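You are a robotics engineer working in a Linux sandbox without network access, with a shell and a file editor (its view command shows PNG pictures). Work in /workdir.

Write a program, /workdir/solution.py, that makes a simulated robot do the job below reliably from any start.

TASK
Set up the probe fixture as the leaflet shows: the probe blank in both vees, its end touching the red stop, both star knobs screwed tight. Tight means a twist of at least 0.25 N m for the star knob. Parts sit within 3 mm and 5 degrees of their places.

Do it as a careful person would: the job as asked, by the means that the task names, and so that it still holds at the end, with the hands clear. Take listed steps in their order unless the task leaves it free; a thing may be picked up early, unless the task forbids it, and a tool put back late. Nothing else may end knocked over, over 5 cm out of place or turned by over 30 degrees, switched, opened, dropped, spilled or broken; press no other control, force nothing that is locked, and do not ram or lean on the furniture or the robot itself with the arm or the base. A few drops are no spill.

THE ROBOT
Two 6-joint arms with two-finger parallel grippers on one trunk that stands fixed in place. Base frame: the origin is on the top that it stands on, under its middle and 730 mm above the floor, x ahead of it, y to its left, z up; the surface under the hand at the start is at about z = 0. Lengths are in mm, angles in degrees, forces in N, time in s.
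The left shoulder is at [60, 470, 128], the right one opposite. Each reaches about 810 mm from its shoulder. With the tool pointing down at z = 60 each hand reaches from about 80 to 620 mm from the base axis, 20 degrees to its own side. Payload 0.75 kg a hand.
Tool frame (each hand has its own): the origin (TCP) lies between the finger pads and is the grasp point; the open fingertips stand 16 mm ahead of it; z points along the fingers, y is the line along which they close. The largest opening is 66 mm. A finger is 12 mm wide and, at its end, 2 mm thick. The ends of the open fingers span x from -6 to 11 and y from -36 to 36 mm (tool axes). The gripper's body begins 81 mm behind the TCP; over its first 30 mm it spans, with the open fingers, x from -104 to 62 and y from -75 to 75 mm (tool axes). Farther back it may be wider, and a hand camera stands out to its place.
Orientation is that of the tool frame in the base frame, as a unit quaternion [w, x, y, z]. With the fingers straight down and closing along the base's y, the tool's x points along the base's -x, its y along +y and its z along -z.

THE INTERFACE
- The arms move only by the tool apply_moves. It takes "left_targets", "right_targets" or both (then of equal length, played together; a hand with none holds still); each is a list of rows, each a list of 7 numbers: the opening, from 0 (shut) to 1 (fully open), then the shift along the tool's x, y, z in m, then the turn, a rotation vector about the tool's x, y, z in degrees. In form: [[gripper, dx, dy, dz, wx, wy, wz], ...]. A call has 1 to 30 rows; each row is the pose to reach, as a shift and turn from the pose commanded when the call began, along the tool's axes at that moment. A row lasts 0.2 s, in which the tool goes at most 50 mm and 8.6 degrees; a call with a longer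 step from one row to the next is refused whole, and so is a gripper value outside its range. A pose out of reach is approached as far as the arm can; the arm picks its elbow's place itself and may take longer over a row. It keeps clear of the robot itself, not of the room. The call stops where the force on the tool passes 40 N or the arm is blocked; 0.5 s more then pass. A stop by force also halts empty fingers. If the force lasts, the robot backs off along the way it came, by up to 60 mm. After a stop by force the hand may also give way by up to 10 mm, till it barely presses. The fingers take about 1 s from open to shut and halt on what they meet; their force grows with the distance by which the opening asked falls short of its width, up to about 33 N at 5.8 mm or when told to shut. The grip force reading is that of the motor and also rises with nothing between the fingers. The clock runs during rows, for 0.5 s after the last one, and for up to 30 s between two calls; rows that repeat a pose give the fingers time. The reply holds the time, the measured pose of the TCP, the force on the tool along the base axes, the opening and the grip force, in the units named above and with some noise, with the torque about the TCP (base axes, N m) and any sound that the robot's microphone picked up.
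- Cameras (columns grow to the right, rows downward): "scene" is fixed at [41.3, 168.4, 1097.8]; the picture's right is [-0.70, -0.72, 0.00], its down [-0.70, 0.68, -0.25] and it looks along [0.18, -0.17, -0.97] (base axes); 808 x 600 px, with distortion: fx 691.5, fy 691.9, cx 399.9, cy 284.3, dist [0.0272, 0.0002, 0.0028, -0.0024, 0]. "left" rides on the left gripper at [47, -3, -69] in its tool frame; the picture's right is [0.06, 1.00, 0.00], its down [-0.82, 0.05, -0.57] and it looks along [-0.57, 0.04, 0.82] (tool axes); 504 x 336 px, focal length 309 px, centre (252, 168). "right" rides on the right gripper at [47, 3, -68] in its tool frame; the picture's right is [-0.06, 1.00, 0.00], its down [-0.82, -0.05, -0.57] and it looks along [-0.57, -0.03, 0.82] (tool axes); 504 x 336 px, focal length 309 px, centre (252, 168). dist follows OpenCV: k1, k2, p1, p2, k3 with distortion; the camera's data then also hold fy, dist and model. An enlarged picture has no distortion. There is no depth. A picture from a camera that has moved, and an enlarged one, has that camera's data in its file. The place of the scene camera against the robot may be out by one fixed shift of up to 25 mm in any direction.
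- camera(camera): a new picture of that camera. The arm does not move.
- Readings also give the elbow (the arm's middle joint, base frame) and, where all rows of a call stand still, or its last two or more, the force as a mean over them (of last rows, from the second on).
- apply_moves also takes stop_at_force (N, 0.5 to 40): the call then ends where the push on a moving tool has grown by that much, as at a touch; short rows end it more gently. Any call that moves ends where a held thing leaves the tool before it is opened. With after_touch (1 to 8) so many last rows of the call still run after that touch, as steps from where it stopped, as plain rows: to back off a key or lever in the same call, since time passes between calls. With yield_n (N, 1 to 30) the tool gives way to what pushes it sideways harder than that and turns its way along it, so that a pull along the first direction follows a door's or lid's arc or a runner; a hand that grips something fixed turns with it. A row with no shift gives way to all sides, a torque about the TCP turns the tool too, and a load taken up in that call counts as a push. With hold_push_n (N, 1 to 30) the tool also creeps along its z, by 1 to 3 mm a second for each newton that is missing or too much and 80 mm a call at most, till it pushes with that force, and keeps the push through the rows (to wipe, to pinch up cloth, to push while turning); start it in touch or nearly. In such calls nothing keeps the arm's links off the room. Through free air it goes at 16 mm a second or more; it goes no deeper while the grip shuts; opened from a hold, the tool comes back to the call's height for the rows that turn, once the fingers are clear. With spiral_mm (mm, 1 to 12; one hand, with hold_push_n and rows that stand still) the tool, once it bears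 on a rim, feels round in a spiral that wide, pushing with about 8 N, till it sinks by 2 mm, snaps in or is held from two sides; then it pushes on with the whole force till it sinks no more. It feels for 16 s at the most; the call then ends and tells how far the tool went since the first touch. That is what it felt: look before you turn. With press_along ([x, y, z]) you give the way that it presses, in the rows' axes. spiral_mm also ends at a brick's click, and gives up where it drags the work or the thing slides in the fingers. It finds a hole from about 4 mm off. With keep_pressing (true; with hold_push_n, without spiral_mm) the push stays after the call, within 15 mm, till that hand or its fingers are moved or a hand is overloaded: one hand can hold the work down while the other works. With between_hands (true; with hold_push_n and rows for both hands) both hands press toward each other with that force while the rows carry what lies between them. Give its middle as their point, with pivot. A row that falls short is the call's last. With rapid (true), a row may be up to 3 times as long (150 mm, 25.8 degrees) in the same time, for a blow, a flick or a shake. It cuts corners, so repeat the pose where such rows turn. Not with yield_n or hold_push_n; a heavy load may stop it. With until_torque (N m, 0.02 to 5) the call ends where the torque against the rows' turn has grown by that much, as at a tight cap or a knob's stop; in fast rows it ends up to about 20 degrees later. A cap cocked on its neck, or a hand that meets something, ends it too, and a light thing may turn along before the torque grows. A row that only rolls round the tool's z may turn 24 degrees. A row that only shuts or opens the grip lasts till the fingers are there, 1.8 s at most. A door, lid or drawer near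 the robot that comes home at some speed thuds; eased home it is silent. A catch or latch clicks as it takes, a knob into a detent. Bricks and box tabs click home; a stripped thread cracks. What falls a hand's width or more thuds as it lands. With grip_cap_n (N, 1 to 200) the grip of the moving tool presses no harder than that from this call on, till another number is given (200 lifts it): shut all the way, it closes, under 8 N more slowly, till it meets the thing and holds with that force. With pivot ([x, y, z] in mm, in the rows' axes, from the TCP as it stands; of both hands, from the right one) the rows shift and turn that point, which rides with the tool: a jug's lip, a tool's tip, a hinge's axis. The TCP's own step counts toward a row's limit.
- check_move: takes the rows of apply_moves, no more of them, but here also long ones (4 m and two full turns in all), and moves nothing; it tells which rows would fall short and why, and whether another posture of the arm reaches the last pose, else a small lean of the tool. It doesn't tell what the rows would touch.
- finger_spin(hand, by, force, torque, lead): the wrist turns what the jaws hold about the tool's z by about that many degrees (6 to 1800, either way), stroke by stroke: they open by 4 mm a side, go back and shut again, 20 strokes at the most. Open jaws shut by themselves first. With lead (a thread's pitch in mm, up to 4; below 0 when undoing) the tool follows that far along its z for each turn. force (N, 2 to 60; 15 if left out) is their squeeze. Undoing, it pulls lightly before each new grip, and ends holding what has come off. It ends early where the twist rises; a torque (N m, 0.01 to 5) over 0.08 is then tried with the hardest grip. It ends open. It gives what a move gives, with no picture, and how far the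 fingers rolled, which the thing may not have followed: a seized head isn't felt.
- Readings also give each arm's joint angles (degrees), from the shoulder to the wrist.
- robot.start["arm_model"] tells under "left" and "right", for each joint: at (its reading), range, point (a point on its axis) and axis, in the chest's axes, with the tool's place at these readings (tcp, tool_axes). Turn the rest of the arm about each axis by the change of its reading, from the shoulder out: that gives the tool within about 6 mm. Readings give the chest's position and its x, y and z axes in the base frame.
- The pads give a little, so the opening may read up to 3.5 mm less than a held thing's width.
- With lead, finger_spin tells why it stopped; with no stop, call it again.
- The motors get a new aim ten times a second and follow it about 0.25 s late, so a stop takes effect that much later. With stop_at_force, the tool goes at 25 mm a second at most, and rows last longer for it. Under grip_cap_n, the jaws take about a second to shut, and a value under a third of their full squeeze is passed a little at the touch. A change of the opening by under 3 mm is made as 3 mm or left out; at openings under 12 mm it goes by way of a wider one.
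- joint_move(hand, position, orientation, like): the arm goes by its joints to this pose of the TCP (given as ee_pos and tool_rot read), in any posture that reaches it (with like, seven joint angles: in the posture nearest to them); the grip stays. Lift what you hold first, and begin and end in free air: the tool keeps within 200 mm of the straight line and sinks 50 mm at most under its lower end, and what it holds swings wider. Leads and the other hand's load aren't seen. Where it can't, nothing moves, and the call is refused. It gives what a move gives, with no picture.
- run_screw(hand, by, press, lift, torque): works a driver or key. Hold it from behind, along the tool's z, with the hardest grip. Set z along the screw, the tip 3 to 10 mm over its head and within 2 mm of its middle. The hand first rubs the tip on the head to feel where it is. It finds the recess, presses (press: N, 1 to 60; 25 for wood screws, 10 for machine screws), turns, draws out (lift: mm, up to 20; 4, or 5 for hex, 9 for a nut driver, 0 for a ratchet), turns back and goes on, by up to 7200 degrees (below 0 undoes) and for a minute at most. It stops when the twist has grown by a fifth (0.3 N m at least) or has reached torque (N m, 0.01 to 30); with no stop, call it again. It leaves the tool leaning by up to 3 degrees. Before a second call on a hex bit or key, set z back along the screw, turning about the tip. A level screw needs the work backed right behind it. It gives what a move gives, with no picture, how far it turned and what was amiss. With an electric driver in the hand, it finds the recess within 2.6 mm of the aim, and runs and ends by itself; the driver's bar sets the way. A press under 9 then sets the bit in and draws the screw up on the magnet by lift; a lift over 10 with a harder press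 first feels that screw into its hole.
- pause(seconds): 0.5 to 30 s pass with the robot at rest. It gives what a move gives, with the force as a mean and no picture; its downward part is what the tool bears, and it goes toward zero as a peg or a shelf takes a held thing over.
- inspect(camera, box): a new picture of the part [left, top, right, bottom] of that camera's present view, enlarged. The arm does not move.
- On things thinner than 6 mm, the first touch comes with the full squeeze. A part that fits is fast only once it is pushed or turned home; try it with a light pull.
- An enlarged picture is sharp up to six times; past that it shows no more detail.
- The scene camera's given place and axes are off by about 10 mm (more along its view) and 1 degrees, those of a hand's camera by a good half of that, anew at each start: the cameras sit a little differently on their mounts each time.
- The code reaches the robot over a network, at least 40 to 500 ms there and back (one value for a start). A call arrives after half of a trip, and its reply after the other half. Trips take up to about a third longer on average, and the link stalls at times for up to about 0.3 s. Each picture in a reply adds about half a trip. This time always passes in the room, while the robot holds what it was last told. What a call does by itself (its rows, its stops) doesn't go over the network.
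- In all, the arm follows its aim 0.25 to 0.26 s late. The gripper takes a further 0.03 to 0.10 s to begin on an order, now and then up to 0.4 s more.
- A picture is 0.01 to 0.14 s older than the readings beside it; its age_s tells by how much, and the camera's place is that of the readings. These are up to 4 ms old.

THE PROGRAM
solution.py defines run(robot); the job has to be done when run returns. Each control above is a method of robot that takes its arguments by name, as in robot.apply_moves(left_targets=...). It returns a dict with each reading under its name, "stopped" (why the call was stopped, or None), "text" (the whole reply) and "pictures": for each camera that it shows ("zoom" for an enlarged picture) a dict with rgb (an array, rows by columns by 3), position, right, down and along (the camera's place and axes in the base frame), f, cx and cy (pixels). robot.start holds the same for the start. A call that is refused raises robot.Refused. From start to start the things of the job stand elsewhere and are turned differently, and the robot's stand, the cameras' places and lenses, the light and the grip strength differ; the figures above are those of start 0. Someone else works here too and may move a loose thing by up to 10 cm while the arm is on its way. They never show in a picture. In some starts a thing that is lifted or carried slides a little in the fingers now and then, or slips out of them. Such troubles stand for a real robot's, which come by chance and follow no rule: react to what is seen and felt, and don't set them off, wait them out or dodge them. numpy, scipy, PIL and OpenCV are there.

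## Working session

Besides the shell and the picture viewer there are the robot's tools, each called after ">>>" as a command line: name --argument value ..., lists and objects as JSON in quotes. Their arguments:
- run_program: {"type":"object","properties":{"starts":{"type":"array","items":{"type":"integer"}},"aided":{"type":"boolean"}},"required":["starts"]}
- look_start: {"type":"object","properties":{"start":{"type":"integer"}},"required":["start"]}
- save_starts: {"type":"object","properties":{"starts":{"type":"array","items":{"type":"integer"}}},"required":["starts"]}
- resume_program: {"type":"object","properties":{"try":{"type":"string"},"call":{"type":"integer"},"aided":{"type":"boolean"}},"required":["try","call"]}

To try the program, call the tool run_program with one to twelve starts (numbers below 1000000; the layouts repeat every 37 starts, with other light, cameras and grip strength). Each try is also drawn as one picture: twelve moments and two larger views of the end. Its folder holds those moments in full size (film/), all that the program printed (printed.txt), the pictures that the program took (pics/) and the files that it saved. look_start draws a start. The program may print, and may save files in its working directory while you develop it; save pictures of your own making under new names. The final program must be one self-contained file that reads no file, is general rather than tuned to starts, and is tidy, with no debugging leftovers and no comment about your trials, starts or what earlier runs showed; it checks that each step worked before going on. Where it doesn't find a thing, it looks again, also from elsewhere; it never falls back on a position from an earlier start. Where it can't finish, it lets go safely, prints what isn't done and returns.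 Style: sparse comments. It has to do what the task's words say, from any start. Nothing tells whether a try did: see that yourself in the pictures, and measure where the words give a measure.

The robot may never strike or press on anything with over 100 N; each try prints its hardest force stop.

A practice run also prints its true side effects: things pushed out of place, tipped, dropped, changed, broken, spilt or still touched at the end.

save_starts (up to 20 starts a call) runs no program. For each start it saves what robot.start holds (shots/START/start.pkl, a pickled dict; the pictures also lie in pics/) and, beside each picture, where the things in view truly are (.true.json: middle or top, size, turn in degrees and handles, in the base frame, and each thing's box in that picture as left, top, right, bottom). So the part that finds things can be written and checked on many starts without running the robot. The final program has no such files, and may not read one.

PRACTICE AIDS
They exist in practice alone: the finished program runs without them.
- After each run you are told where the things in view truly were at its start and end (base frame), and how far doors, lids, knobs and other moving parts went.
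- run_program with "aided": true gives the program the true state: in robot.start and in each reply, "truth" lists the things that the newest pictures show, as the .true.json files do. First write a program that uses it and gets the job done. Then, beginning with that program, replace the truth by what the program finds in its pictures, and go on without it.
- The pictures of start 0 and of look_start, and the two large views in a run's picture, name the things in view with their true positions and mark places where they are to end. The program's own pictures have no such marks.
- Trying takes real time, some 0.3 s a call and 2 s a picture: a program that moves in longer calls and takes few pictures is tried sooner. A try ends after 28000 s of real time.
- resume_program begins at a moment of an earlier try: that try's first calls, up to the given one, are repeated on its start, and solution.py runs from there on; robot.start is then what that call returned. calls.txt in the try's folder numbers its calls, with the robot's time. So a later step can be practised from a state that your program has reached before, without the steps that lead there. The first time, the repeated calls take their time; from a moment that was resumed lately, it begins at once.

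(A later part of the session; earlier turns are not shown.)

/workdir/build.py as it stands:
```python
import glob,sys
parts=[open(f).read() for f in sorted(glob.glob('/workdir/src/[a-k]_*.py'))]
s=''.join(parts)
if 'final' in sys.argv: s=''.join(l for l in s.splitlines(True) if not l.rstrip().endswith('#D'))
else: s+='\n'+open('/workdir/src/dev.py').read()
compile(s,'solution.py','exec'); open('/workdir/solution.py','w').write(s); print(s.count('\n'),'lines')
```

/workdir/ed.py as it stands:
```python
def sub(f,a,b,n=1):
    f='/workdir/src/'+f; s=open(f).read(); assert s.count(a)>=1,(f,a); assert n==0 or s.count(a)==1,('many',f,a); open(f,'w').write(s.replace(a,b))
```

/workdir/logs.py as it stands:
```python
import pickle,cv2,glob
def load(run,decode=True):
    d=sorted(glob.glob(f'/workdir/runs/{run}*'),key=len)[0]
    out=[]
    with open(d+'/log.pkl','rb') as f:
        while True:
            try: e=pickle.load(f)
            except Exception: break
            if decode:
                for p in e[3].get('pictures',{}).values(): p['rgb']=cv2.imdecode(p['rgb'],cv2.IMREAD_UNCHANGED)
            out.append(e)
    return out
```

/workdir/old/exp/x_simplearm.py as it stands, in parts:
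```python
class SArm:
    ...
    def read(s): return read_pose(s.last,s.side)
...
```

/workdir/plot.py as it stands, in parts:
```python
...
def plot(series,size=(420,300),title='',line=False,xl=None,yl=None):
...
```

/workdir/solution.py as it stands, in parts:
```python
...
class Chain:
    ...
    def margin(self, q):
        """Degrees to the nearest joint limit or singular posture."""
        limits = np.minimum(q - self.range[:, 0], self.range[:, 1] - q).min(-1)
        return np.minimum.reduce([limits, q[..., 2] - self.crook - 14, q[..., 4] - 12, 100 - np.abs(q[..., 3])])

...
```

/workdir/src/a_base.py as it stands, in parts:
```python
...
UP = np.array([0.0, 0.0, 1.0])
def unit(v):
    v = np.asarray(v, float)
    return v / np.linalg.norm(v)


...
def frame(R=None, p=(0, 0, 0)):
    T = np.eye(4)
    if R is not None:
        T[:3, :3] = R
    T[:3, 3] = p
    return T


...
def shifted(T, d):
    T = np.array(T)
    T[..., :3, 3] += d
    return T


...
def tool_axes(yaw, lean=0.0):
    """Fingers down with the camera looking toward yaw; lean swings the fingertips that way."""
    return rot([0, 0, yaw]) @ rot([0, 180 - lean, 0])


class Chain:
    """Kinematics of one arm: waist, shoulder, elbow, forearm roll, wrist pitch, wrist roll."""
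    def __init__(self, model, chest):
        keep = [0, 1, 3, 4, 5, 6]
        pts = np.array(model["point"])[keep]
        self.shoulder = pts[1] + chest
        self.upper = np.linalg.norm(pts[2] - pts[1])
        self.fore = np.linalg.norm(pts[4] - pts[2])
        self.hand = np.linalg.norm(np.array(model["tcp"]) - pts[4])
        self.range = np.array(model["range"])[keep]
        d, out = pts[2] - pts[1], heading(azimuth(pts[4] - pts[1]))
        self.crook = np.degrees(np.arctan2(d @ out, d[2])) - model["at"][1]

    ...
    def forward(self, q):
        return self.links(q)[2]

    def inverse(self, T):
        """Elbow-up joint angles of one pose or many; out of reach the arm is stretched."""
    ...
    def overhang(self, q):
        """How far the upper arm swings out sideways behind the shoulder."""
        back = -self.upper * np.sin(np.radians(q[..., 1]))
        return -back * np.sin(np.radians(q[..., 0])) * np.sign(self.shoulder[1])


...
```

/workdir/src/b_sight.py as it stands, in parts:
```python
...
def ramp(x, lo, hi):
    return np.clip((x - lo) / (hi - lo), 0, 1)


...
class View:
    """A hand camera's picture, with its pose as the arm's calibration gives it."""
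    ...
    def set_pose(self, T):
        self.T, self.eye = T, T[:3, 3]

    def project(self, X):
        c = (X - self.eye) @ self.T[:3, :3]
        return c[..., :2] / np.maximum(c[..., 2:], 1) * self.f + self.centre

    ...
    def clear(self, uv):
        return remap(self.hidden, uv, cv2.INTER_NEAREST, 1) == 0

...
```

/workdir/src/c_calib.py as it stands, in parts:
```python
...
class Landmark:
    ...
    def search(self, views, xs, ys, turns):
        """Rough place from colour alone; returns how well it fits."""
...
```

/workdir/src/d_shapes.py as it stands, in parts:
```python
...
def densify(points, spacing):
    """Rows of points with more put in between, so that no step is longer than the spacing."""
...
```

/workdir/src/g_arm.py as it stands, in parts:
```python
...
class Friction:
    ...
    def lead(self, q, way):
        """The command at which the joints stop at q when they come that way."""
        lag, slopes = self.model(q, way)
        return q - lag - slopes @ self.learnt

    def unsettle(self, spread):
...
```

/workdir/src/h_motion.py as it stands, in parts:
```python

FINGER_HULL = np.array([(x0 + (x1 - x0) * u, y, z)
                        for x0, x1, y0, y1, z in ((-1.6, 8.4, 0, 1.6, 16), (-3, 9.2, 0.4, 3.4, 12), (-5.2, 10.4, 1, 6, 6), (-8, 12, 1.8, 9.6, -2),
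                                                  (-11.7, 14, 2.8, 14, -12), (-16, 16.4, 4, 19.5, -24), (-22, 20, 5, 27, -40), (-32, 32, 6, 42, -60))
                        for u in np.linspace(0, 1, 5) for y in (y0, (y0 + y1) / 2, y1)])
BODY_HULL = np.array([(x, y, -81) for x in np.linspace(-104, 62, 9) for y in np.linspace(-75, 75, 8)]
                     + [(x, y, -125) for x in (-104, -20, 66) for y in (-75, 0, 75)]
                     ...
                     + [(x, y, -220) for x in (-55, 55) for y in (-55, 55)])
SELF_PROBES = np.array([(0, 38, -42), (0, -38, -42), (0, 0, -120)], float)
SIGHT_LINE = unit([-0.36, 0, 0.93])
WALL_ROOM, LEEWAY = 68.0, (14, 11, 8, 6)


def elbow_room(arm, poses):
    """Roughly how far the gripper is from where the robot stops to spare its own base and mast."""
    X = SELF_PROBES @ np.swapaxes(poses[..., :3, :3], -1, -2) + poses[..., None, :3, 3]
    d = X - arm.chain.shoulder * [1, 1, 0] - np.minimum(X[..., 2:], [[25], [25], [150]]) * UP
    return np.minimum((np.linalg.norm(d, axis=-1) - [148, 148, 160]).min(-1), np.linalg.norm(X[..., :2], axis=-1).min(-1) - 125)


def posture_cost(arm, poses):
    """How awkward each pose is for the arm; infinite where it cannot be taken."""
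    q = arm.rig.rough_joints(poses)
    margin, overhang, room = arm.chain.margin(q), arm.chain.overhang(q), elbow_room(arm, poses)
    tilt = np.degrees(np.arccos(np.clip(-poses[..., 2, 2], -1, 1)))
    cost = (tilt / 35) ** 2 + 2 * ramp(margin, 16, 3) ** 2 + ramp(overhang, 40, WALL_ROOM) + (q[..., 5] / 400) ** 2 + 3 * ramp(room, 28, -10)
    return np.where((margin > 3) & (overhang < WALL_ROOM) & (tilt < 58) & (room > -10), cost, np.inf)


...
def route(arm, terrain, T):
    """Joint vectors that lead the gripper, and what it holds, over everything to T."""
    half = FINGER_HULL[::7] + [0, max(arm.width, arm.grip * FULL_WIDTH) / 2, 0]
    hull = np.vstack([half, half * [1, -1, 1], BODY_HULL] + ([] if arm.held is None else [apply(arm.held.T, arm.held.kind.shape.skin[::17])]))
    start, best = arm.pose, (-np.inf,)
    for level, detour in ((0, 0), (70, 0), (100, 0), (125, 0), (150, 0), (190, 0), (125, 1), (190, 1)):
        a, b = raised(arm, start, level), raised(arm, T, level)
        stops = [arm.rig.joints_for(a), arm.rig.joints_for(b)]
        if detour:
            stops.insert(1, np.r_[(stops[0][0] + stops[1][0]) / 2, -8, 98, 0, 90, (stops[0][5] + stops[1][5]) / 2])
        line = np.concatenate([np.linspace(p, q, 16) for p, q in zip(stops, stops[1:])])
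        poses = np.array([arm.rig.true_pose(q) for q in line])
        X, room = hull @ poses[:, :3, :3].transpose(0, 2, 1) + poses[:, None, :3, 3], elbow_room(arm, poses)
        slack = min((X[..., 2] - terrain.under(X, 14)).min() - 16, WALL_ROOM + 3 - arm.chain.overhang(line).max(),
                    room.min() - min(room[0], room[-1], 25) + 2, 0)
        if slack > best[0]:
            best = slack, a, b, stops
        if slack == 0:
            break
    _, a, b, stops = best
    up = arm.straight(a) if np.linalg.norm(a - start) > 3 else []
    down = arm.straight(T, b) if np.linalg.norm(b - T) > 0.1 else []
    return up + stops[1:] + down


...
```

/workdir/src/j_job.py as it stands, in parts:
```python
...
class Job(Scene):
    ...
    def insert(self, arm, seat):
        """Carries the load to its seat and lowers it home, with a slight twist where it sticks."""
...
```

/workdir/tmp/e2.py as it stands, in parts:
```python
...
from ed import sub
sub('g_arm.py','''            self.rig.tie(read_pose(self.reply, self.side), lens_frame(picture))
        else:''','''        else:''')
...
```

>>> run_program --starts '[32,7]' --aided true

```text
start 32: the program ran to its end; ended at 74 s after 551 calls; force stops 0; side effects: none; picture: runs/016_start32/film.png
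truly, at the start (base frame, mm): tooling plate middle [249.0, -27.0, 37.0], turned 124.0 degrees; dowel pin middle [246.0, 370.0, 24.0], turned -10.0 degrees; dowel pin middle [84.0, 364.0, 15.0], turned -94.0 degrees; dowel pin middle [245.0, 240.0, 24.0], turned -90.0 degrees; dowel pin middle [287.0, 198.0, 24.0], turned -132.0 degrees; dowelled vee block middle [443.0, 344.0, 20.0], turned 59.0 degrees; heel post middle [321.0, -227.0, 22.0], turned 166.0 degrees; strap clamp middle [287.0, -273.0, 15.0], turned -89.0 degrees; thick washer middle [240.0, -423.0, 19.0], turned -89.0 degrees; dowelled vee block middle [304.0, 379.0, 20.0], turned -118.0 degrees; heel post middle [373.0, -442.0, 31.0], turned -73.0 degrees; strap clamp middle [212.0, -334.0, 15.0], turned 125.0 degrees; thick washer middle [241.0, -463.0, 19.0], turned -89.0 degrees; end stop middle [425.0, -460.0, 31.0], turned 107.0 degrees; height setter middle [496.0, -248.0, 17.0], turned 112.0 degrees; probe blank middle [395.0, 265.0, 31.0], turned -90.0 degrees
truly, at the end (base frame, mm): tooling plate middle [249.0, -27.0, 37.0], turned 124.0 degrees; dowel pin middle [84.0, 364.0, 15.0], turned -94.0 degrees; dowel pin middle [287.0, 198.0, 24.0], turned -132.0 degrees; dowelled vee block middle [443.0, 344.0, 20.0], turned 59.0 degrees; heel post middle [321.0, -227.0, 22.0], turned 166.0 degrees; strap clamp middle [287.0, -273.0, 15.0], turned -89.0 degrees; thick washer middle [240.0, -423.0, 19.0], turned -89.0 degrees; dowelled vee block middle [304.0, 379.0, 20.0], turned -118.0 degrees; heel post middle [373.0, -442.0, 31.0], turned -73.0 degrees; strap clamp middle [212.0, -334.0, 15.0], turned 125.0 degrees; thick washer middle [241.0, -463.0, 19.0], turned -89.0 degrees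; end stop middle [425.0, -460.0, 31.0], turned 107.0 degrees; height setter middle [496.0, -248.0, 17.0], turned 112.0 degrees; probe blank middle [395.0, 265.0, 31.0], turned -90.0 degrees; star knob middle [355.0, -374.0, 22.0], turned 149.0 degrees; star knob middle [306.0, -472.0, 22.0], turned -142.0 degrees
549

start 7: the program ran to its end; ended at 58 s after 587 calls; force stops 0; side effects: none; picture: runs/016_start7/film.png
truly, at the start (base frame, mm): tooling plate middle [277.0, 80.0, 37.0], turned 12.0 degrees; dowel pin middle [276.0, 393.0, 24.0], turned -7.0 degrees; dowel pin middle [267.0, 441.0, 24.0], turned 171.0 degrees; dowel pin middle [284.0, 306.0, 24.0], turned 45.0 degrees; dowel pin middle [249.0, 233.0, 24.0], turned 119.0 degrees; dowelled vee block middle [308.0, 466.0, 20.0], turned 18.0 degrees; heel post middle [387.0, -150.0, 31.0], turned -58.0 degrees; strap clamp middle [271.0, -141.0, 15.0], turned -127.0 degrees; thick washer middle [237.0, -315.0, 19.0], turned -90.0 degrees; dowelled vee block middle [336.0, 381.0, 20.0], turned 34.0 degrees; heel post middle [444.0, -293.0, 31.0], turned 159.0 degrees; strap clamp middle [286.0, -220.0, 15.0], turned -90.0 degrees; thick washer middle [237.0, -355.0, 19.0], turned -90.0 degrees; end stop middle [452.0, -135.0, 22.0], turned -26.0 degrees; height setter middle [452.0, -253.0, 17.0], turned 45.0 degrees; probe blank middle [389.0, 352.0, 31.0], turned -90.0 degrees
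truly, at the end (base frame, mm): tooling plate middle [277.0, 80.0, 37.0], turned 12.0 degrees; dowel pin middle [276.0, 393.0, 24.0], turned -7.0 degrees; dowel pin middle [267.0, 441.0, 24.0], turned 171.0 degrees; dowel pin middle [284.0, 306.0, 24.0], turned 45.0 degrees; dowel pin middle [249.0, 233.0, 24.0], turned 119.0 degrees; dowelled vee block middle [308.0, 466.0, 20.0], turned 18.0 degrees; heel post middle [387.0, -150.0, 31.0], turned -58.0 degrees; strap clamp middle [271.0, -141.0, 15.0], turned -127.0 degrees; thick washer middle [237.0, -315.0, 19.0], turned -90.0 degrees; dowelled vee block middle [336.0, 381.0, 20.0], turned 34.0 degrees; heel post middle [444.0, -293.0, 31.0], turned 159.0 degrees; strap clamp middle [286.0, -220.0, 15.0], turned -90.0 degrees; thick washer middle [237.0, -355.0, 19.0], turned -90.0 degrees; end stop middle [452.0, -135.0, 22.0], turned -26.0 degrees; height setter middle [452.0, -253.0, 17.0], turned 45.0 degrees; probe blank middle [389.0, 352.0, 31.0], turned -90.0 degrees
585
```

```bash
cd /workdir && python build.py && export OMP_NUM_THREADS=1 && cat > tmp/sc.py <<'E'
import pickle,re,sys
exec(open('/workdir/src/a_base.py').read())
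np.set_printoptions(suppress=True,linewidth=200,precision=1)
rows=[]
for run in ('011_start7','016_start7','016_start32'):
    model,chest,out=pickle.load(open(f'/workdir/runs/{run}/check.pkl','rb'))
    ch={h:Chain(model[h],np.array(chest)) for h in ('left','right')}
    for o in out:
        h,P,t=o[:3]; g=o[3] if len(o)>3 else 1
        m=re.search(r'\(row (\d+): ([^;]*);',t)
        if not m or 'body' not in m.group(2): continue
        k=int(m.group(1))-1
        if k<2: continue
        q=ch[h].inverse((P[k]+P[k-1])/2)
        T=(P[k]+P[k-1])/2
        if np.hypot(*(T[:2,3]-ch[h].shoulder[:2]))>280: continue
        q[0]=0; T=ch[h].forward(q); T[:2,3]-=ch[h].shoulder[:2]
        rows.append((T,q,g,run))
T=np.array([r[0] for r in rows]); Q=np.array([r[1] for r in rows]); G=np.array([r[2] for r in rows])
pickle.dump((T,Q,G),open('/workdir/tmp/sc.pkl','wb'))
print(len(T))
X=np.array([(0, 38, -42), (0, -38, -42), (0, 0, -120)],float)@T[:,:3,:3].transpose(0,2,1)+T[:,None,:3,3]
d=X-np.minimum(X[...,2:],[[25],[25],[150]])*UP
room=(np.linalg.norm(d,axis=-1)-[148,148,160]).min(-1)
tilt=np.degrees(np.arccos(-T[:,2,2]))
sys.path.insert(0,'/workdir'); from plot import plot
r=np.hypot(T[:,0,3],T[:,1,3])
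ims=[plot([(v[G==g],room[G==g]) for g in (1,.25)],title=n) for n,v in (('z',T[:,2,3]),('tilt',tilt),('roll',Q[:,5]),('elbow',Q[:,2]))]
bins=[(tilt>a)&(tilt<=b) for a,b in((0,15),(15,25),(25,35),(35,45),(45,70))]
ims+=[plot([(r[b],T[b,2,3]) for b in bins],title='r z'),plot([(Q[b,2],Q[b,4]) for b in bins],title='elbow q4'),plot([(Q[b,2],Q[b,1]) for b in bins],title='elbow shoulder'),plot([(Q[b,5],r[b]) for b in bins],title='roll r')]
cv2.imwrite('/workdir/tmp/m.png',np.vstack([np.hstack(ims[:4]),np.hstack(ims[4:])]))
E
python tmp/sc.py
```

```text
2097 lines
1216
```

View /workdir/tmp/m.png

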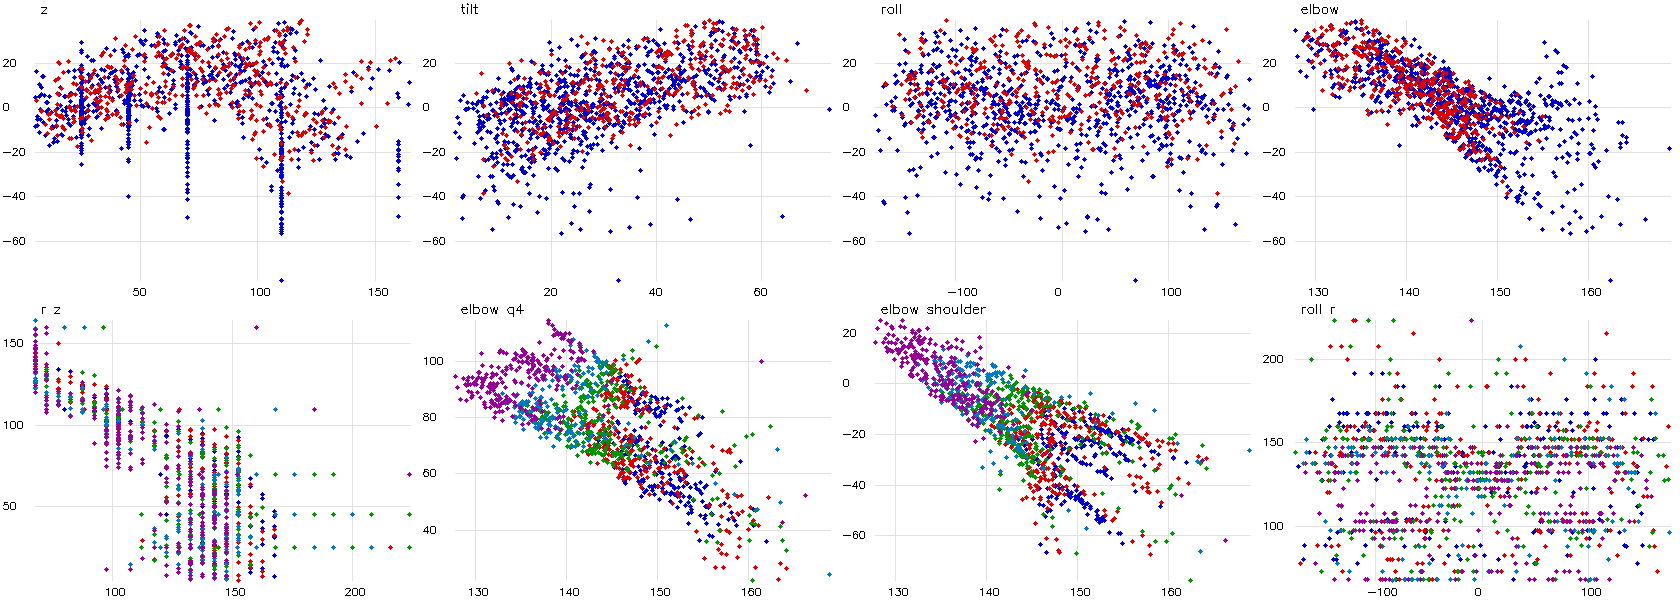

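```bash
cd /workdir && export OMP_NUM_THREADS=1 && cat > tmp/sc2.py <<'E'
import pickle,re,sys
exec(open('/workdir/src/a_base.py').read())
np.set_printoptions(suppress=True,linewidth=200,precision=1)
from scipy.optimize import least_squares
rows=[]
for run in ('011_start7','016_start7','016_start32'):
    model,chest,out=pickle.load(open(f'/workdir/runs/{run}/check.pkl','rb'))
    ch={h:Chain(model[h],np.array(chest)) for h in ('left','right')}
    for o in out:
        h,P,t=o[:3]; g=o[3] if len(o)>3 else 1
        m=re.search(r'\(row (\d+): ([^;]*); short by ([\d.]+) mm',t)
        if not m or 'body' not in m.group(2): continue
        k=int(m.group(1))-1
        if k<2: continue
        T=shifted(P[k],unit(P[k-1][:3,3]-P[k][:3,3])*min(float(m.group(3)),8))
        T[:2,3]-=ch[h].shoulder[:2]
        if np.hypot(*T[:2,3])>175: continue
        if h=='right': M=np.diag([1,-1,1,1.]); T=M@T@M
        rows.append((T,g,h=='left'))
T=np.array([r[0] for r in rows]); G=np.array([r[1] for r in rows]); Lf=np.array([r[2] for r in rows])
pickle.dump((T,G,Lf),open('/workdir/tmp/sc2.pkl','wb'))
low=T[:,2,3]<65
def pts(P,T): return P@T[:,:3,:3].transpose(0,2,1)+T[:,None,:3,3]
def f(p,T):
    X=pts(np.array([[p[0],p[1],p[2]],[p[0],-p[1],p[2]],[p[3],p[4],p[5]],[p[3],-p[4],p[5]]]),T)
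    return (np.hypot(X[...,0]-p[8],X[...,1]-p[9])-[p[6],p[6],p[7],p[7]]).min(1)
r=least_squares(f,[0,30,10,0,40,-40,120,140,0,0],args=(T[low],),loss='soft_l1'); print(r.x,np.percentile(r.fun,[1,5,25,50,75,95,99]))
sys.path.insert(0,'/workdir'); from plot import plot
e=f(r.x,T); az=np.degrees(np.arctan2(T[:,1,3],T[:,0,3])); tilt=np.degrees(np.arccos(-T[:,2,2])); rr=np.hypot(T[:,0,3],T[:,1,3])
ydot=np.abs((T[:,:2,1]*T[:,:2,3]).sum(1))/rr
ims=[plot([(v[low&s],e[low&s]) for s in (Lf,~Lf)],title=n) for n,v in (('az',az),('tilt',tilt),('ydot',ydot))]+[plot([(T[:,2,3],e)],title='z')]
t=low&(ydot<.2)
ims+=[plot([(v[t&s],rr[t&s]) for s in (Lf,~Lf)],title='r '+n) for n,v in (('az',az),('tilt',tilt),('z',T[:,2,3]),('xdot',(T[:,:2,0]*T[:,:2,3]).sum(1)/rr))]
cv2.imwrite('/workdir/tmp/m.png',np.vstack([np.hstack(ims[:4]),np.hstack(ims[4:])]))
E
python tmp/sc2.py
```

```text
[  2.7  31.5   9.   -0.5  34.3 -51.6  97.8 118.4  23.5 -13.9] [-13.9  -7.9  -2.9   0.    2.4   8.1  13.8]
```

View /workdir/tmp/m.png

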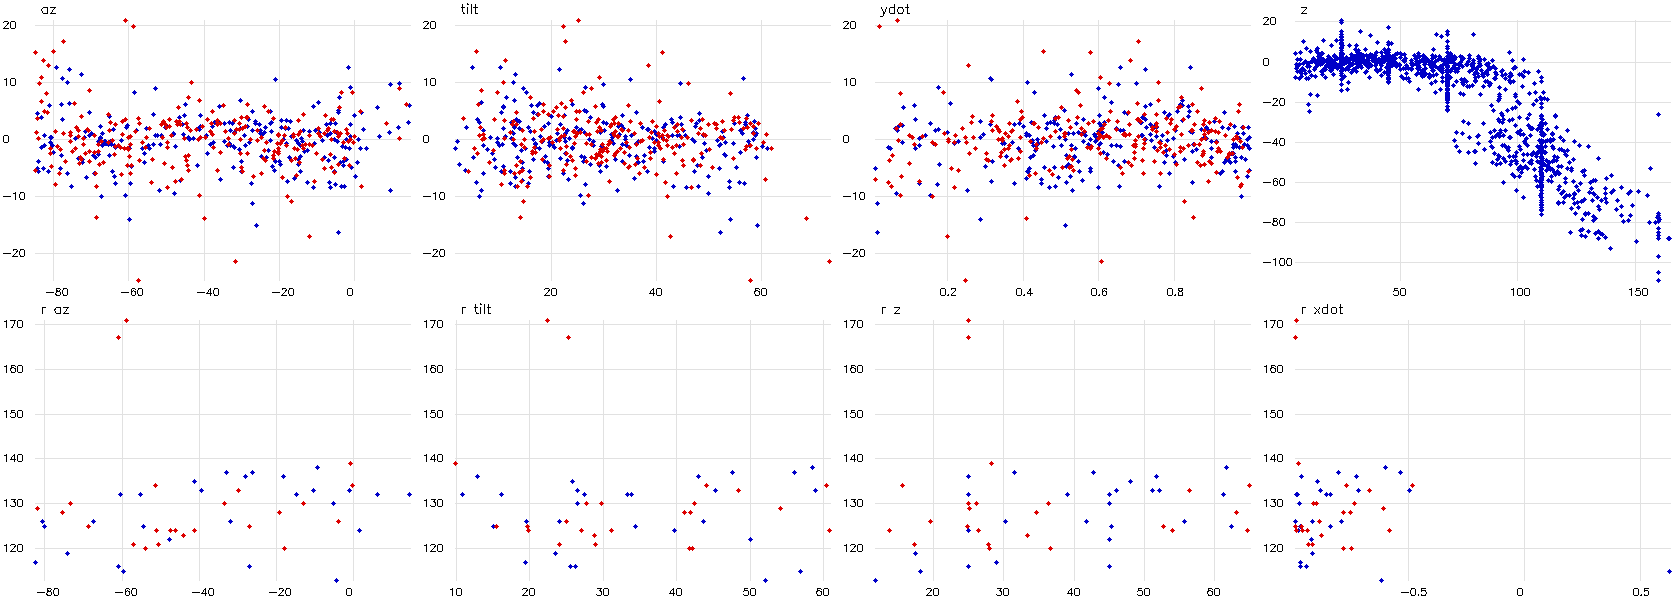

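```bash
cd /workdir && export OMP_NUM_THREADS=1 && cat > tmp/sc3.py <<'E'
import pickle,re,sys
exec(open('/workdir/src/a_base.py').read())
np.set_printoptions(suppress=True,linewidth=200,precision=1)
from scipy.optimize import least_squares
T,G,Lf=pickle.load(open('/workdir/tmp/sc2.pkl','rb'))
def pts(P,T): return P@T[:,:3,:3].transpose(0,2,1)+T[:,None,:3,3]
sys.path.insert(0,'/workdir'); from plot import plot
# the nearest of the two open fingertips, in r and z
ims=[]
for y,z in ((31,9),(33,0),(33,16),(36,-15)):
    X=pts(np.array([[2,y,z],[2,-y,z]]),T); r=np.hypot(X[...,0],X[...,1]); k=r.argmin(1); i=np.arange(len(k))
    tilt=np.degrees(np.arccos(-T[:,2,2]))
    ims.append(plot([(r[i,k][s],X[i,k,2][s]) for s in (tilt>30,tilt<=30)],title=str((y,z)),xl=(30,150),size=(420,400)))
X=pts(np.array([[2,31,9],[2,-31,9]]),T); r=np.hypot(X[...,0],X[...,1]); k=r.argmin(1); Y=X[i,k]
for a,b in ((-20,15),(15,40),(40,65),(65,100)):
    s=(Y[:,2]>a)&(Y[:,2]<=b)&(tilt>22)
    ims.append(plot([(Y[s&m,0],Y[s&m,1]) for m in (Lf,~Lf)],title=str((a,b)),xl=(-40,150),yl=(-140,50),size=(420,400)))
cv2.imwrite('/workdir/tmp/m.png',np.vstack([np.hstack(ims[:4]),np.hstack(ims[4:])]))
E
python tmp/sc3.py
```

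```text
(no output)
```

View /workdir/tmp/m.png

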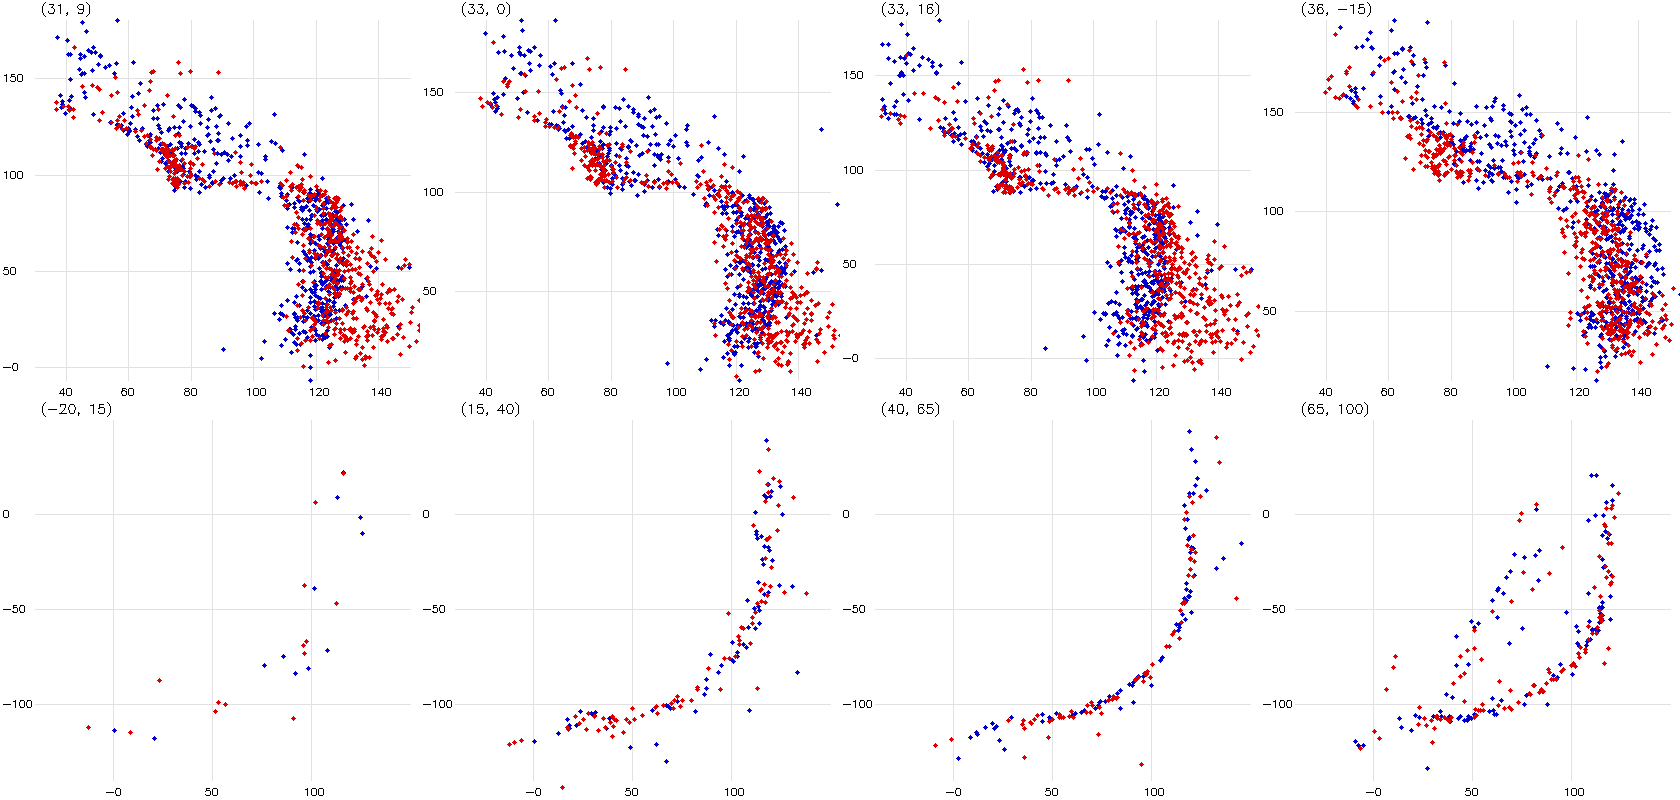

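```bash
cd /workdir && export OMP_NUM_THREADS=1 && cat > tmp/sc4.py <<'E'
import pickle,re,sys
exec(open('/workdir/src/a_base.py').read())
np.set_printoptions(suppress=True,linewidth=200,precision=1)
from scipy.optimize import least_squares
T,G,Lf=pickle.load(open('/workdir/tmp/sc2.pkl','rb'))
def pts(P,T): return P@T[:,:3,:3].transpose(0,2,1)+T[:,None,:3,3]
X=pts(np.array([[2,31,9],[2,-31,9]]),T); low=X[...,2].min(1)<85
def parts(p,T):
    g=p[:12].reshape(3,4); o=p[12:].reshape(-1,4)
    P=np.vstack([g[:,:3],g[:,:3]*[1,-1,1]]); rg=np.r_[0,g[1:,3],0,g[1:,3]]
    X=pts(P,T)
    return np.linalg.norm(X[:,:,None]-o[:,:3],axis=-1)-rg[:,None]-o[:,3]
def f(p,T): return parts(p,T).min((1,2))
rng=np.random.default_rng(0); best=None
for k in range(10):
    p0=np.r_[2,31,9,0, 0,35,-40,15, 0,40,-90,30, 50,-35,45,70, 50,35,45,70, -30,-50,45,70]+rng.normal(0,5,24)
    r=least_squares(lambda p:np.r_[f(p,T[low]),(p-p0)*.01],p0,loss='soft_l1',max_nfev=60)
    if best is None or r.cost<best.cost: best=r
    print('%.0f'%r.cost,r.x,np.percentile(f(r.x,T[low]),[1,5,25,50,75,95,99]))
P=parts(best.x,T[low]); print(np.bincount(P.reshape(len(P),-1).argmin(1),minlength=18).reshape(6,3))
E
python tmp/sc4.py
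```

```text
2238 [  3.2  34.8   8.    0.5  -0.7  37.7 -33.5  15.7  -2.7  35.2 -88.2  34.9  48.2 -35.   54.3  70.4  59.6  17.9  57.1  63.3  -5.4 -64.4  60.5  57.8] [-22.5  -8.5  -2.3   0.    2.4   5.5   7.8]
2235 [   3.3   35.     7.4   -4.6   -1.3   37.5  -36.8   16.7   -0.4   40.  -138.9   64.1   47.7  -34.4   54.1   71.4   58.6   18.1   57.    64.5   -7.3  -63.1   60.7   59.8] [-22.6  -9.1  -2.3   0.    2.4   5.5   7.6]
2219 [   3.3   35.     7.4   -6.    -1.3   37.7  -38.5   17.5   29.1   -0.  -149.5   58.2   47.7  -34.4   54.1   71.3   59.6   18.    57.1   63.6   -7.1  -61.9   60.6   60.6] [-22.7  -8.8  -2.3   0.1   2.3   5.4   7.7]
2224 [   3.3   35.     7.4   -6.6   -1.2   37.6  -40.    18.2   80.8    0.  -167.    47.4   47.5  -34.1   54.1   71.6   64.7   16.6   57.4   58.9   -6.8  -61.3   60.6   61. ] [-22.8  -8.6  -2.3   0.1   2.3   5.3   7.4]
2220 [   3.3   35.     7.5   -7.    -1.4   37.7  -38.2   17.4   37.8   20.4 -118.8   28.    47.7  -34.2   54.    71.4   62.3   17.7   56.8   61.1   -7.4  -60.8   60.6   61.6] [-22.7  -8.9  -2.4   0.    2.3   5.4   7.5]
2242 [  3.3  35.    7.5  -7.1  -1.2  37.6 -36.3  16.5  -2.   36.6 -85.9  32.4  47.6 -34.4  54.2  71.4  59.   18.3  56.9  64.1  -6.7 -62.7  60.4  59.8] [-22.8  -8.7  -2.3   0.1   2.3   5.6   7.7]
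2272 [  3.3  35.    7.   -0.5  -1.3  37.6 -42.4  18.9  -4.2  37.4 -90.1  22.6  47.6 -34.3  54.2  71.8  60.7  17.1  57.4  62.7  -6.2 -60.7  60.6  61.5] [-22.7  -8.8  -2.4   0.    2.3   5.4   7.5]
2216 [   3.2   35.     7.7    0.2   -1.1   37.7  -36.7   16.8   -6.9   -0.  -165.6   92.6   48.4  -35.    54.    70.4   60.2   18.3   57.1   63.    -6.2  -63.8   61.3   58.8] [-22.1  -8.8  -2.3  -0.    2.4   5.5   7.9]
2214 [   3.3   35.1    7.6    8.2   -1.1   37.8  -37.2   16.9   -7.2    0.  -173.5   98.4   48.2  -34.9   54.1   70.7   59.2   18.3   56.9   63.9   -7.3  -61.6   60.8   60.9] [-22.2  -8.8  -2.3   0.    2.3   5.5   7.8]
2240 [  3.2  34.9   7.6  15.3  -1.   37.8 -35.2  16.   -2.6  35.9 -86.1  33.3  47.9 -34.6  54.2  71.   59.1  18.2  57.   64.   -5.7 -64.2  60.6  58.2] [-22.6  -8.6  -2.3   0.    2.3   5.5   7.7]
[[206  37  51]
 [ 99  24  23]
 [  4   2   1]
 [207  32  43]
 [ 56  24  30]
 [  3   1   3]]
```

```bash
cd /workdir && export OMP_NUM_THREADS=1
python - <<'E'
from ed import sub
sub('a_base.py','''        self.range = np.array(model["range"])[keep]
''','''        self.range = np.array(model["range"])[keep] + [4, -4]
''')
sub('a_base.py','''        """How far the upper arm swings out sideways behind the shoulder."""
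        back = -self.upper * np.sin(np.radians(q[..., 1]))
        return -back * np.sin(np.radians(q[..., 0])) * np.sign(self.shoulder[1])
''','''        """How far the upper arm swings out past the room that a wall beside the robot, with what hangs on it, may leave."""
        out, waist = self.upper * np.sin(np.radians(q[..., 1])), np.radians(q[..., 0])
        return out * np.sin(waist) * np.sign(self.shoulder[1]) - np.interp(out * np.cos(waist), [-110, -45], [15, 72])
''')
sub('g_arm.py','''        return q - lag - slopes @ self.learnt
''','''        return np.clip(q - lag - slopes @ self.learnt, *self.rig.chain.range.T)
''')
sub('h_motion.py','''FINGER_HULL = np.array([(x0 + (x1 - x0) * u, y, z)
                        for x0, x1, y0, y1, z in ((-1.6, 8.4, 0, 1.6, 16), (-3, 9.2, 0.4, 3.4, 12), (-5.2, 10.4, 1, 6, 6), (-8, 12, 1.8, 9.6, -2),
                                                  (-11.7, 14, 2.8, 14, -12), (-16, 16.4, 4, 19.5, -24), (-22, 20, 5, 27, -40), (-32, 32, 6, 42, -60))
                        for u in np.linspace(0, 1, 5) for y in (y0, (y0 + y1) / 2, y1)])
''','''FINGER_SECTIONS = [(-1.6, 8.4, 0, 1.6, 16), (-3, 9.2, 0.4, 3.4, 12), (-5.2, 10.4, 1, 6, 6), (-8, 12, 1.8, 9.6, -2), (-11.7, 14, 2.8, 14, -12),
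                   (-14, 15.2, 3.4, 17, -18), (-16, 16.4, 4, 19.5, -24), (-19, 18, 4.5, 23, -32), (-22, 20, 5, 27, -40), (-32, 32, 6, 42, -60)]
FINGER_HULL = np.concatenate([densify(np.array([(x0, y0, z), (x1, y0, z), (x1, y1, z), (x0, y1, z), (x0, y0, z)]), 4 if z > 0 else 6.5 if z > -50 else 14)[1:]
                              for x0, x1, y0, y1, z in FINGER_SECTIONS])
''')
sub('h_motion.py','''SELF_PROBES = np.array([(0, 38, -42), (0, -38, -42), (0, 0, -120)], float)
''','''SELF_PROBES = np.array([(3, 35, 8, 0), (3, -35, 8, 0), (-1, 38, -37, 17), (-1, -38, -37, 17), (0, 0, -120, 70)], float)
''')
sub('h_motion.py','''WALL_ROOM, LEEWAY = 68.0, (14, 11, 8, 6)
''','''LEEWAY = 14, 11, 8, 6
''')
sub('h_motion.py','''    X = SELF_PROBES @ np.swapaxes(poses[..., :3, :3], -1, -2) + poses[..., None, :3, 3]
    d = X - arm.chain.shoulder * [1, 1, 0] - np.minimum(X[..., 2:], [[25], [25], [150]]) * UP
    return np.minimum((np.linalg.norm(d, axis=-1) - [148, 148, 160]).min(-1), np.linalg.norm(X[..., :2], axis=-1).min(-1) - 125)
''','''    X = SELF_PROBES[:, :3] @ np.swapaxes(poses[..., :3, :3], -1, -2) + poses[..., None, :3, 3]
    x, y, z = np.moveaxis(X - arm.chain.shoulder * [1, 1, 0], -1, 0)
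    foot = np.maximum(np.hypot(np.maximum(x - 48, 0), np.maximum(np.abs(y) - 36 - 14 * ramp(x, 20, -10), 0)) - 71, z - 100)
    column = np.hypot(np.hypot(x, y), np.maximum(z - 150, 0)) - 88
    return np.minimum((np.minimum(foot, column) - SELF_PROBES[:, 3]).min(-1), np.linalg.norm(X[..., 2:, :2], axis=-1).min(-1) - 125)
''')
sub('h_motion.py','''    cost = (tilt / 35) ** 2 + 2 * ramp(margin, 16, 3) ** 2 + ramp(overhang, 40, WALL_ROOM) + (q[..., 5] / 400) ** 2 + 3 * ramp(room, 28, -10)
    return np.where((margin > 3) & (overhang < WALL_ROOM) & (tilt < 58) & (room > -10), cost, np.inf)
''','''    cost = (tilt / 35) ** 2 + 2 * ramp(margin, 14, 3) ** 2 + ramp(overhang, -15, 0) + (q[..., 5] / 400) ** 2 + 6 * ramp(room, 20, -6) ** 2
    return np.where((margin > 3) & (overhang < 0) & (tilt < 58) & (room > -6), cost, np.inf)
''')
sub('h_motion.py','WALL_ROOM + 3 - arm.chain.overhang(line).max(),','3 - arm.chain.overhang(line).max(),')
sub('h_motion.py','FINGER_HULL[::7]','FINGER_HULL[::5]')
E
python build.py; cat > tmp/sc5.py <<'E'
import pickle,sys
sys.path.insert(0,'/workdir')
exec(open('/workdir/solution.py').read())
from logs import load
T,G,Lf=pickle.load(open('/workdir/tmp/sc2.pkl','rb'))
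st=load('015_start32',False)[0][3]
class A: pass
a=A(); a.chain=Chain(st['arm_model']['left'],np.array(st['chest position']))
e=elbow_room(a,shifted(T,a.chain.shoulder*[1,1,0]))
for lo,hi in ((0,20),(20,40),(40,70),(70,100),(100,200)):
    s=(T[:,2,3]>lo)&(T[:,2,3]<=hi); print(lo,hi,s.sum(),np.percentile(e[s],[0,1,5,25,50,75,95,99,100]))
print(len(FINGER_HULL))
for x,y,yaw,lean in SURVEY:
    P=frame(tool_axes(yaw,lean),[x,y,195]); q=a.chain.inverse(P); print((x,y,yaw,lean),q.round(),'over %.0f'%a.chain.overhang(q),'room %.0f'%elbow_room(a,P))
E
python tmp/sc5.py; cat t_all.py
```

```text
2099 lines
0 20 83 [-35.82 -30.61 -22.26 -10.73  -6.14  -3.15   1.23   2.45   2.8 ]
20 40 217 [-38.52 -35.38 -28.07 -13.69  -5.01  -2.37   0.8    2.97   3.41]
40 70 314 [-43.56 -35.14 -17.46  -8.68  -5.31  -2.38   0.43   1.83   4.5 ]
70 100 204 [-28.88 -26.55 -17.02  -7.63  -4.4   -2.26   0.27   2.2    3.95]
100 200 333 [-72.49 -53.47 -50.03 -35.74 -26.24 -15.77  -3.37   0.62   4.35]
142
(480, 140, 180, -10) [-41.  32.  50.   6.  90. 140.] over -178 room 317
(480, 160, -170, -25) [-44.  22.  69.  21.  74. 123.] over -152 room 288
(260, 100, 150, -10) [-64.   6.  89.   6.  76. 145.] over -103 room 120
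(260, 460, -120, -10) [-12. -33. 127.  10.  83. 107.] over 21 room 78
(420, 460, -90, -10) [-7.  1. 96. 10. 85. 82.] over -73 room 171
(460, 450, -60, -10) [-7. 12. 81.  8. 93. 53.] over -80 room 222
(140, 260, -90, -25) [-75.  -9. 110.   7. 103.  15.] over -25 room 97
(180, 420, 0, -10) [-18. -38. 130.  -3.  98. -18.] over 43 room 35
(140, 140, 0, -10) [-71.  -1.  99.  -9.  86. -70.] over -65 room 54
(340, 140, 30, -10) [-45.  16.  75. -10.  91. -75.] over -132 room 237
(300, 20, 0, -10) [-59.  39.  38.  -9. 108. -61.] over -236 room 183
(420, 260, 60, -10) [-26.  12.  82. -10.  87. -85.] over -99 room 217
(460, 300, 90, -10) [ -19.   12.   81.  -10.   84. -108.] over -93 room 229
(260, -20, 90, -25) [ -64.   19.   74.  -12.   65. -151.] over -160 room 97
(180, 140, 90, -10) [ -68.   -7.  105.   -4.   73. -157.] over -37 room 80
(380, 380, 150, -10) [ -14.  -11.  109.   -3.   72. -163.] over -49 room 143
exec(open('/workdir/fits.py').read().split("if __name__")[0])
res={}
for run in sys.argv[1:]:
  for r in records(run):
    k,views,t=opened(r)
    if r['where']=='examine':
        t0=time.time(); s=Search(k,views,t); X=t.grid(); c=apply(r['T'],k.shape.centre); ground=X[np.linalg.norm((X-c)[...,:2],axis=-1)<16]
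        f=max(s.find(ground,4000),key=lambda p:p.evidence); f=s.judged(fitted(k,f.T,views,t))
        res.setdefault((k.name,'exa'),[]).append('%.2f'%f.score+('!%d:%.0f'%(r['n'],np.linalg.norm(f.centre-c)) if np.linalg.norm(f.centre-c)>1.5 else ''))
    else:
        res.setdefault((k.name,r['where'][:3]),[]).append('%.2f'%support(k.shape,r['T'],views[-1:] if r['where']=='reach_for' else views,None if r['where']=='gauge' else t.hides)[0])
for k in sorted(res): print(*k,' '.join(x[1:] for x in res[k]))
```

```bash
cd /workdir && export OMP_NUM_THREADS=1 && cat > tmp/sv.py <<'E'
import pickle,sys,itertools
sys.path.insert(0,'/workdir')
exec(open('/workdir/solution.py').read())
from logs import load
st=load('015_start32',False)[0][3]
st['pictures']['left']['rgb']=np.zeros((336,504,3),np.uint8)
class A: pass
a=A(); a.rig=Rig(st,'left'); a.chain=a.rig.chain
v=View(a.rig,st['pictures']['left'],66)
G=np.stack(np.meshgrid(np.arange(60,600,10.),np.arange(530,20,-10.),15.),-1)[:,:,0]
r=np.hypot(G[...,0]-60,G[...,1]-470); ok=(r>105)&(r<560)&(G[...,1]<520)
def cover(p):
    x,y,z,yaw,lean=p
    P=frame(tool_axes(yaw,lean),[x,y,z]); v.set_pose(P@a.rig.mount)
    d=np.linalg.norm(G-v.eye,axis=-1); s=v.clear(v.project(G))&(d<400)&((G-v.eye)@v.T[:3,2]>20)
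    return s*np.minimum((250/d)**2,1.3)
old=[(x,y,195,yaw,lean) for x,y,yaw,lean in SURVEY]
keep=[p for p in old if p[:2] not in((260,460),(180,420))]
C0=sum(cover(p) for p in old); C=sum(cover(p) for p in keep)
cands=[]
for p in itertools.product(range(100,481,20),range(220,481,20),(195,),range(-180,180,30),(-25,-10,5)):
    P=frame(tool_axes(p[3],p[4]),p[:3]); q=a.chain.inverse(P)
    if a.chain.overhang(q)<-8 and a.chain.margin(q)>12 and elbow_room(a,P)>25 and q[1]>-22: cands.append((p,cover(p),q))
print(len(cands))
def show(C): return cv2.resize(cv2.applyColorMap(np.uint8(np.clip(C*ok/6,0,1)*255),cv2.COLORMAP_JET),None,fx=7,fy=7,interpolation=0)
ims=[show(C0),show(C)]
for k in range(3):
    p,c,q=min(cands,key=lambda c:(np.exp(-(C+c[1])/1.5)*ok*(1+2*(r<250))).sum()); C=C+c; print(p,q.round()); 
    if k: ims.append(show(C))
cv2.imwrite('/workdir/tmp/m.png',np.hstack(ims))
E
python tmp/sv.py
```

```text
4749
(220, 360, 195, -30, -25) [-33. -14. 115.  -1. 104.  -3.]
(240, 380, 195, -60, -25) [-36. -15. 116.  10. 102.  24.]
(240, 440, 195, -30, -25) [-16. -17. 118.   6. 103.  14.]
```

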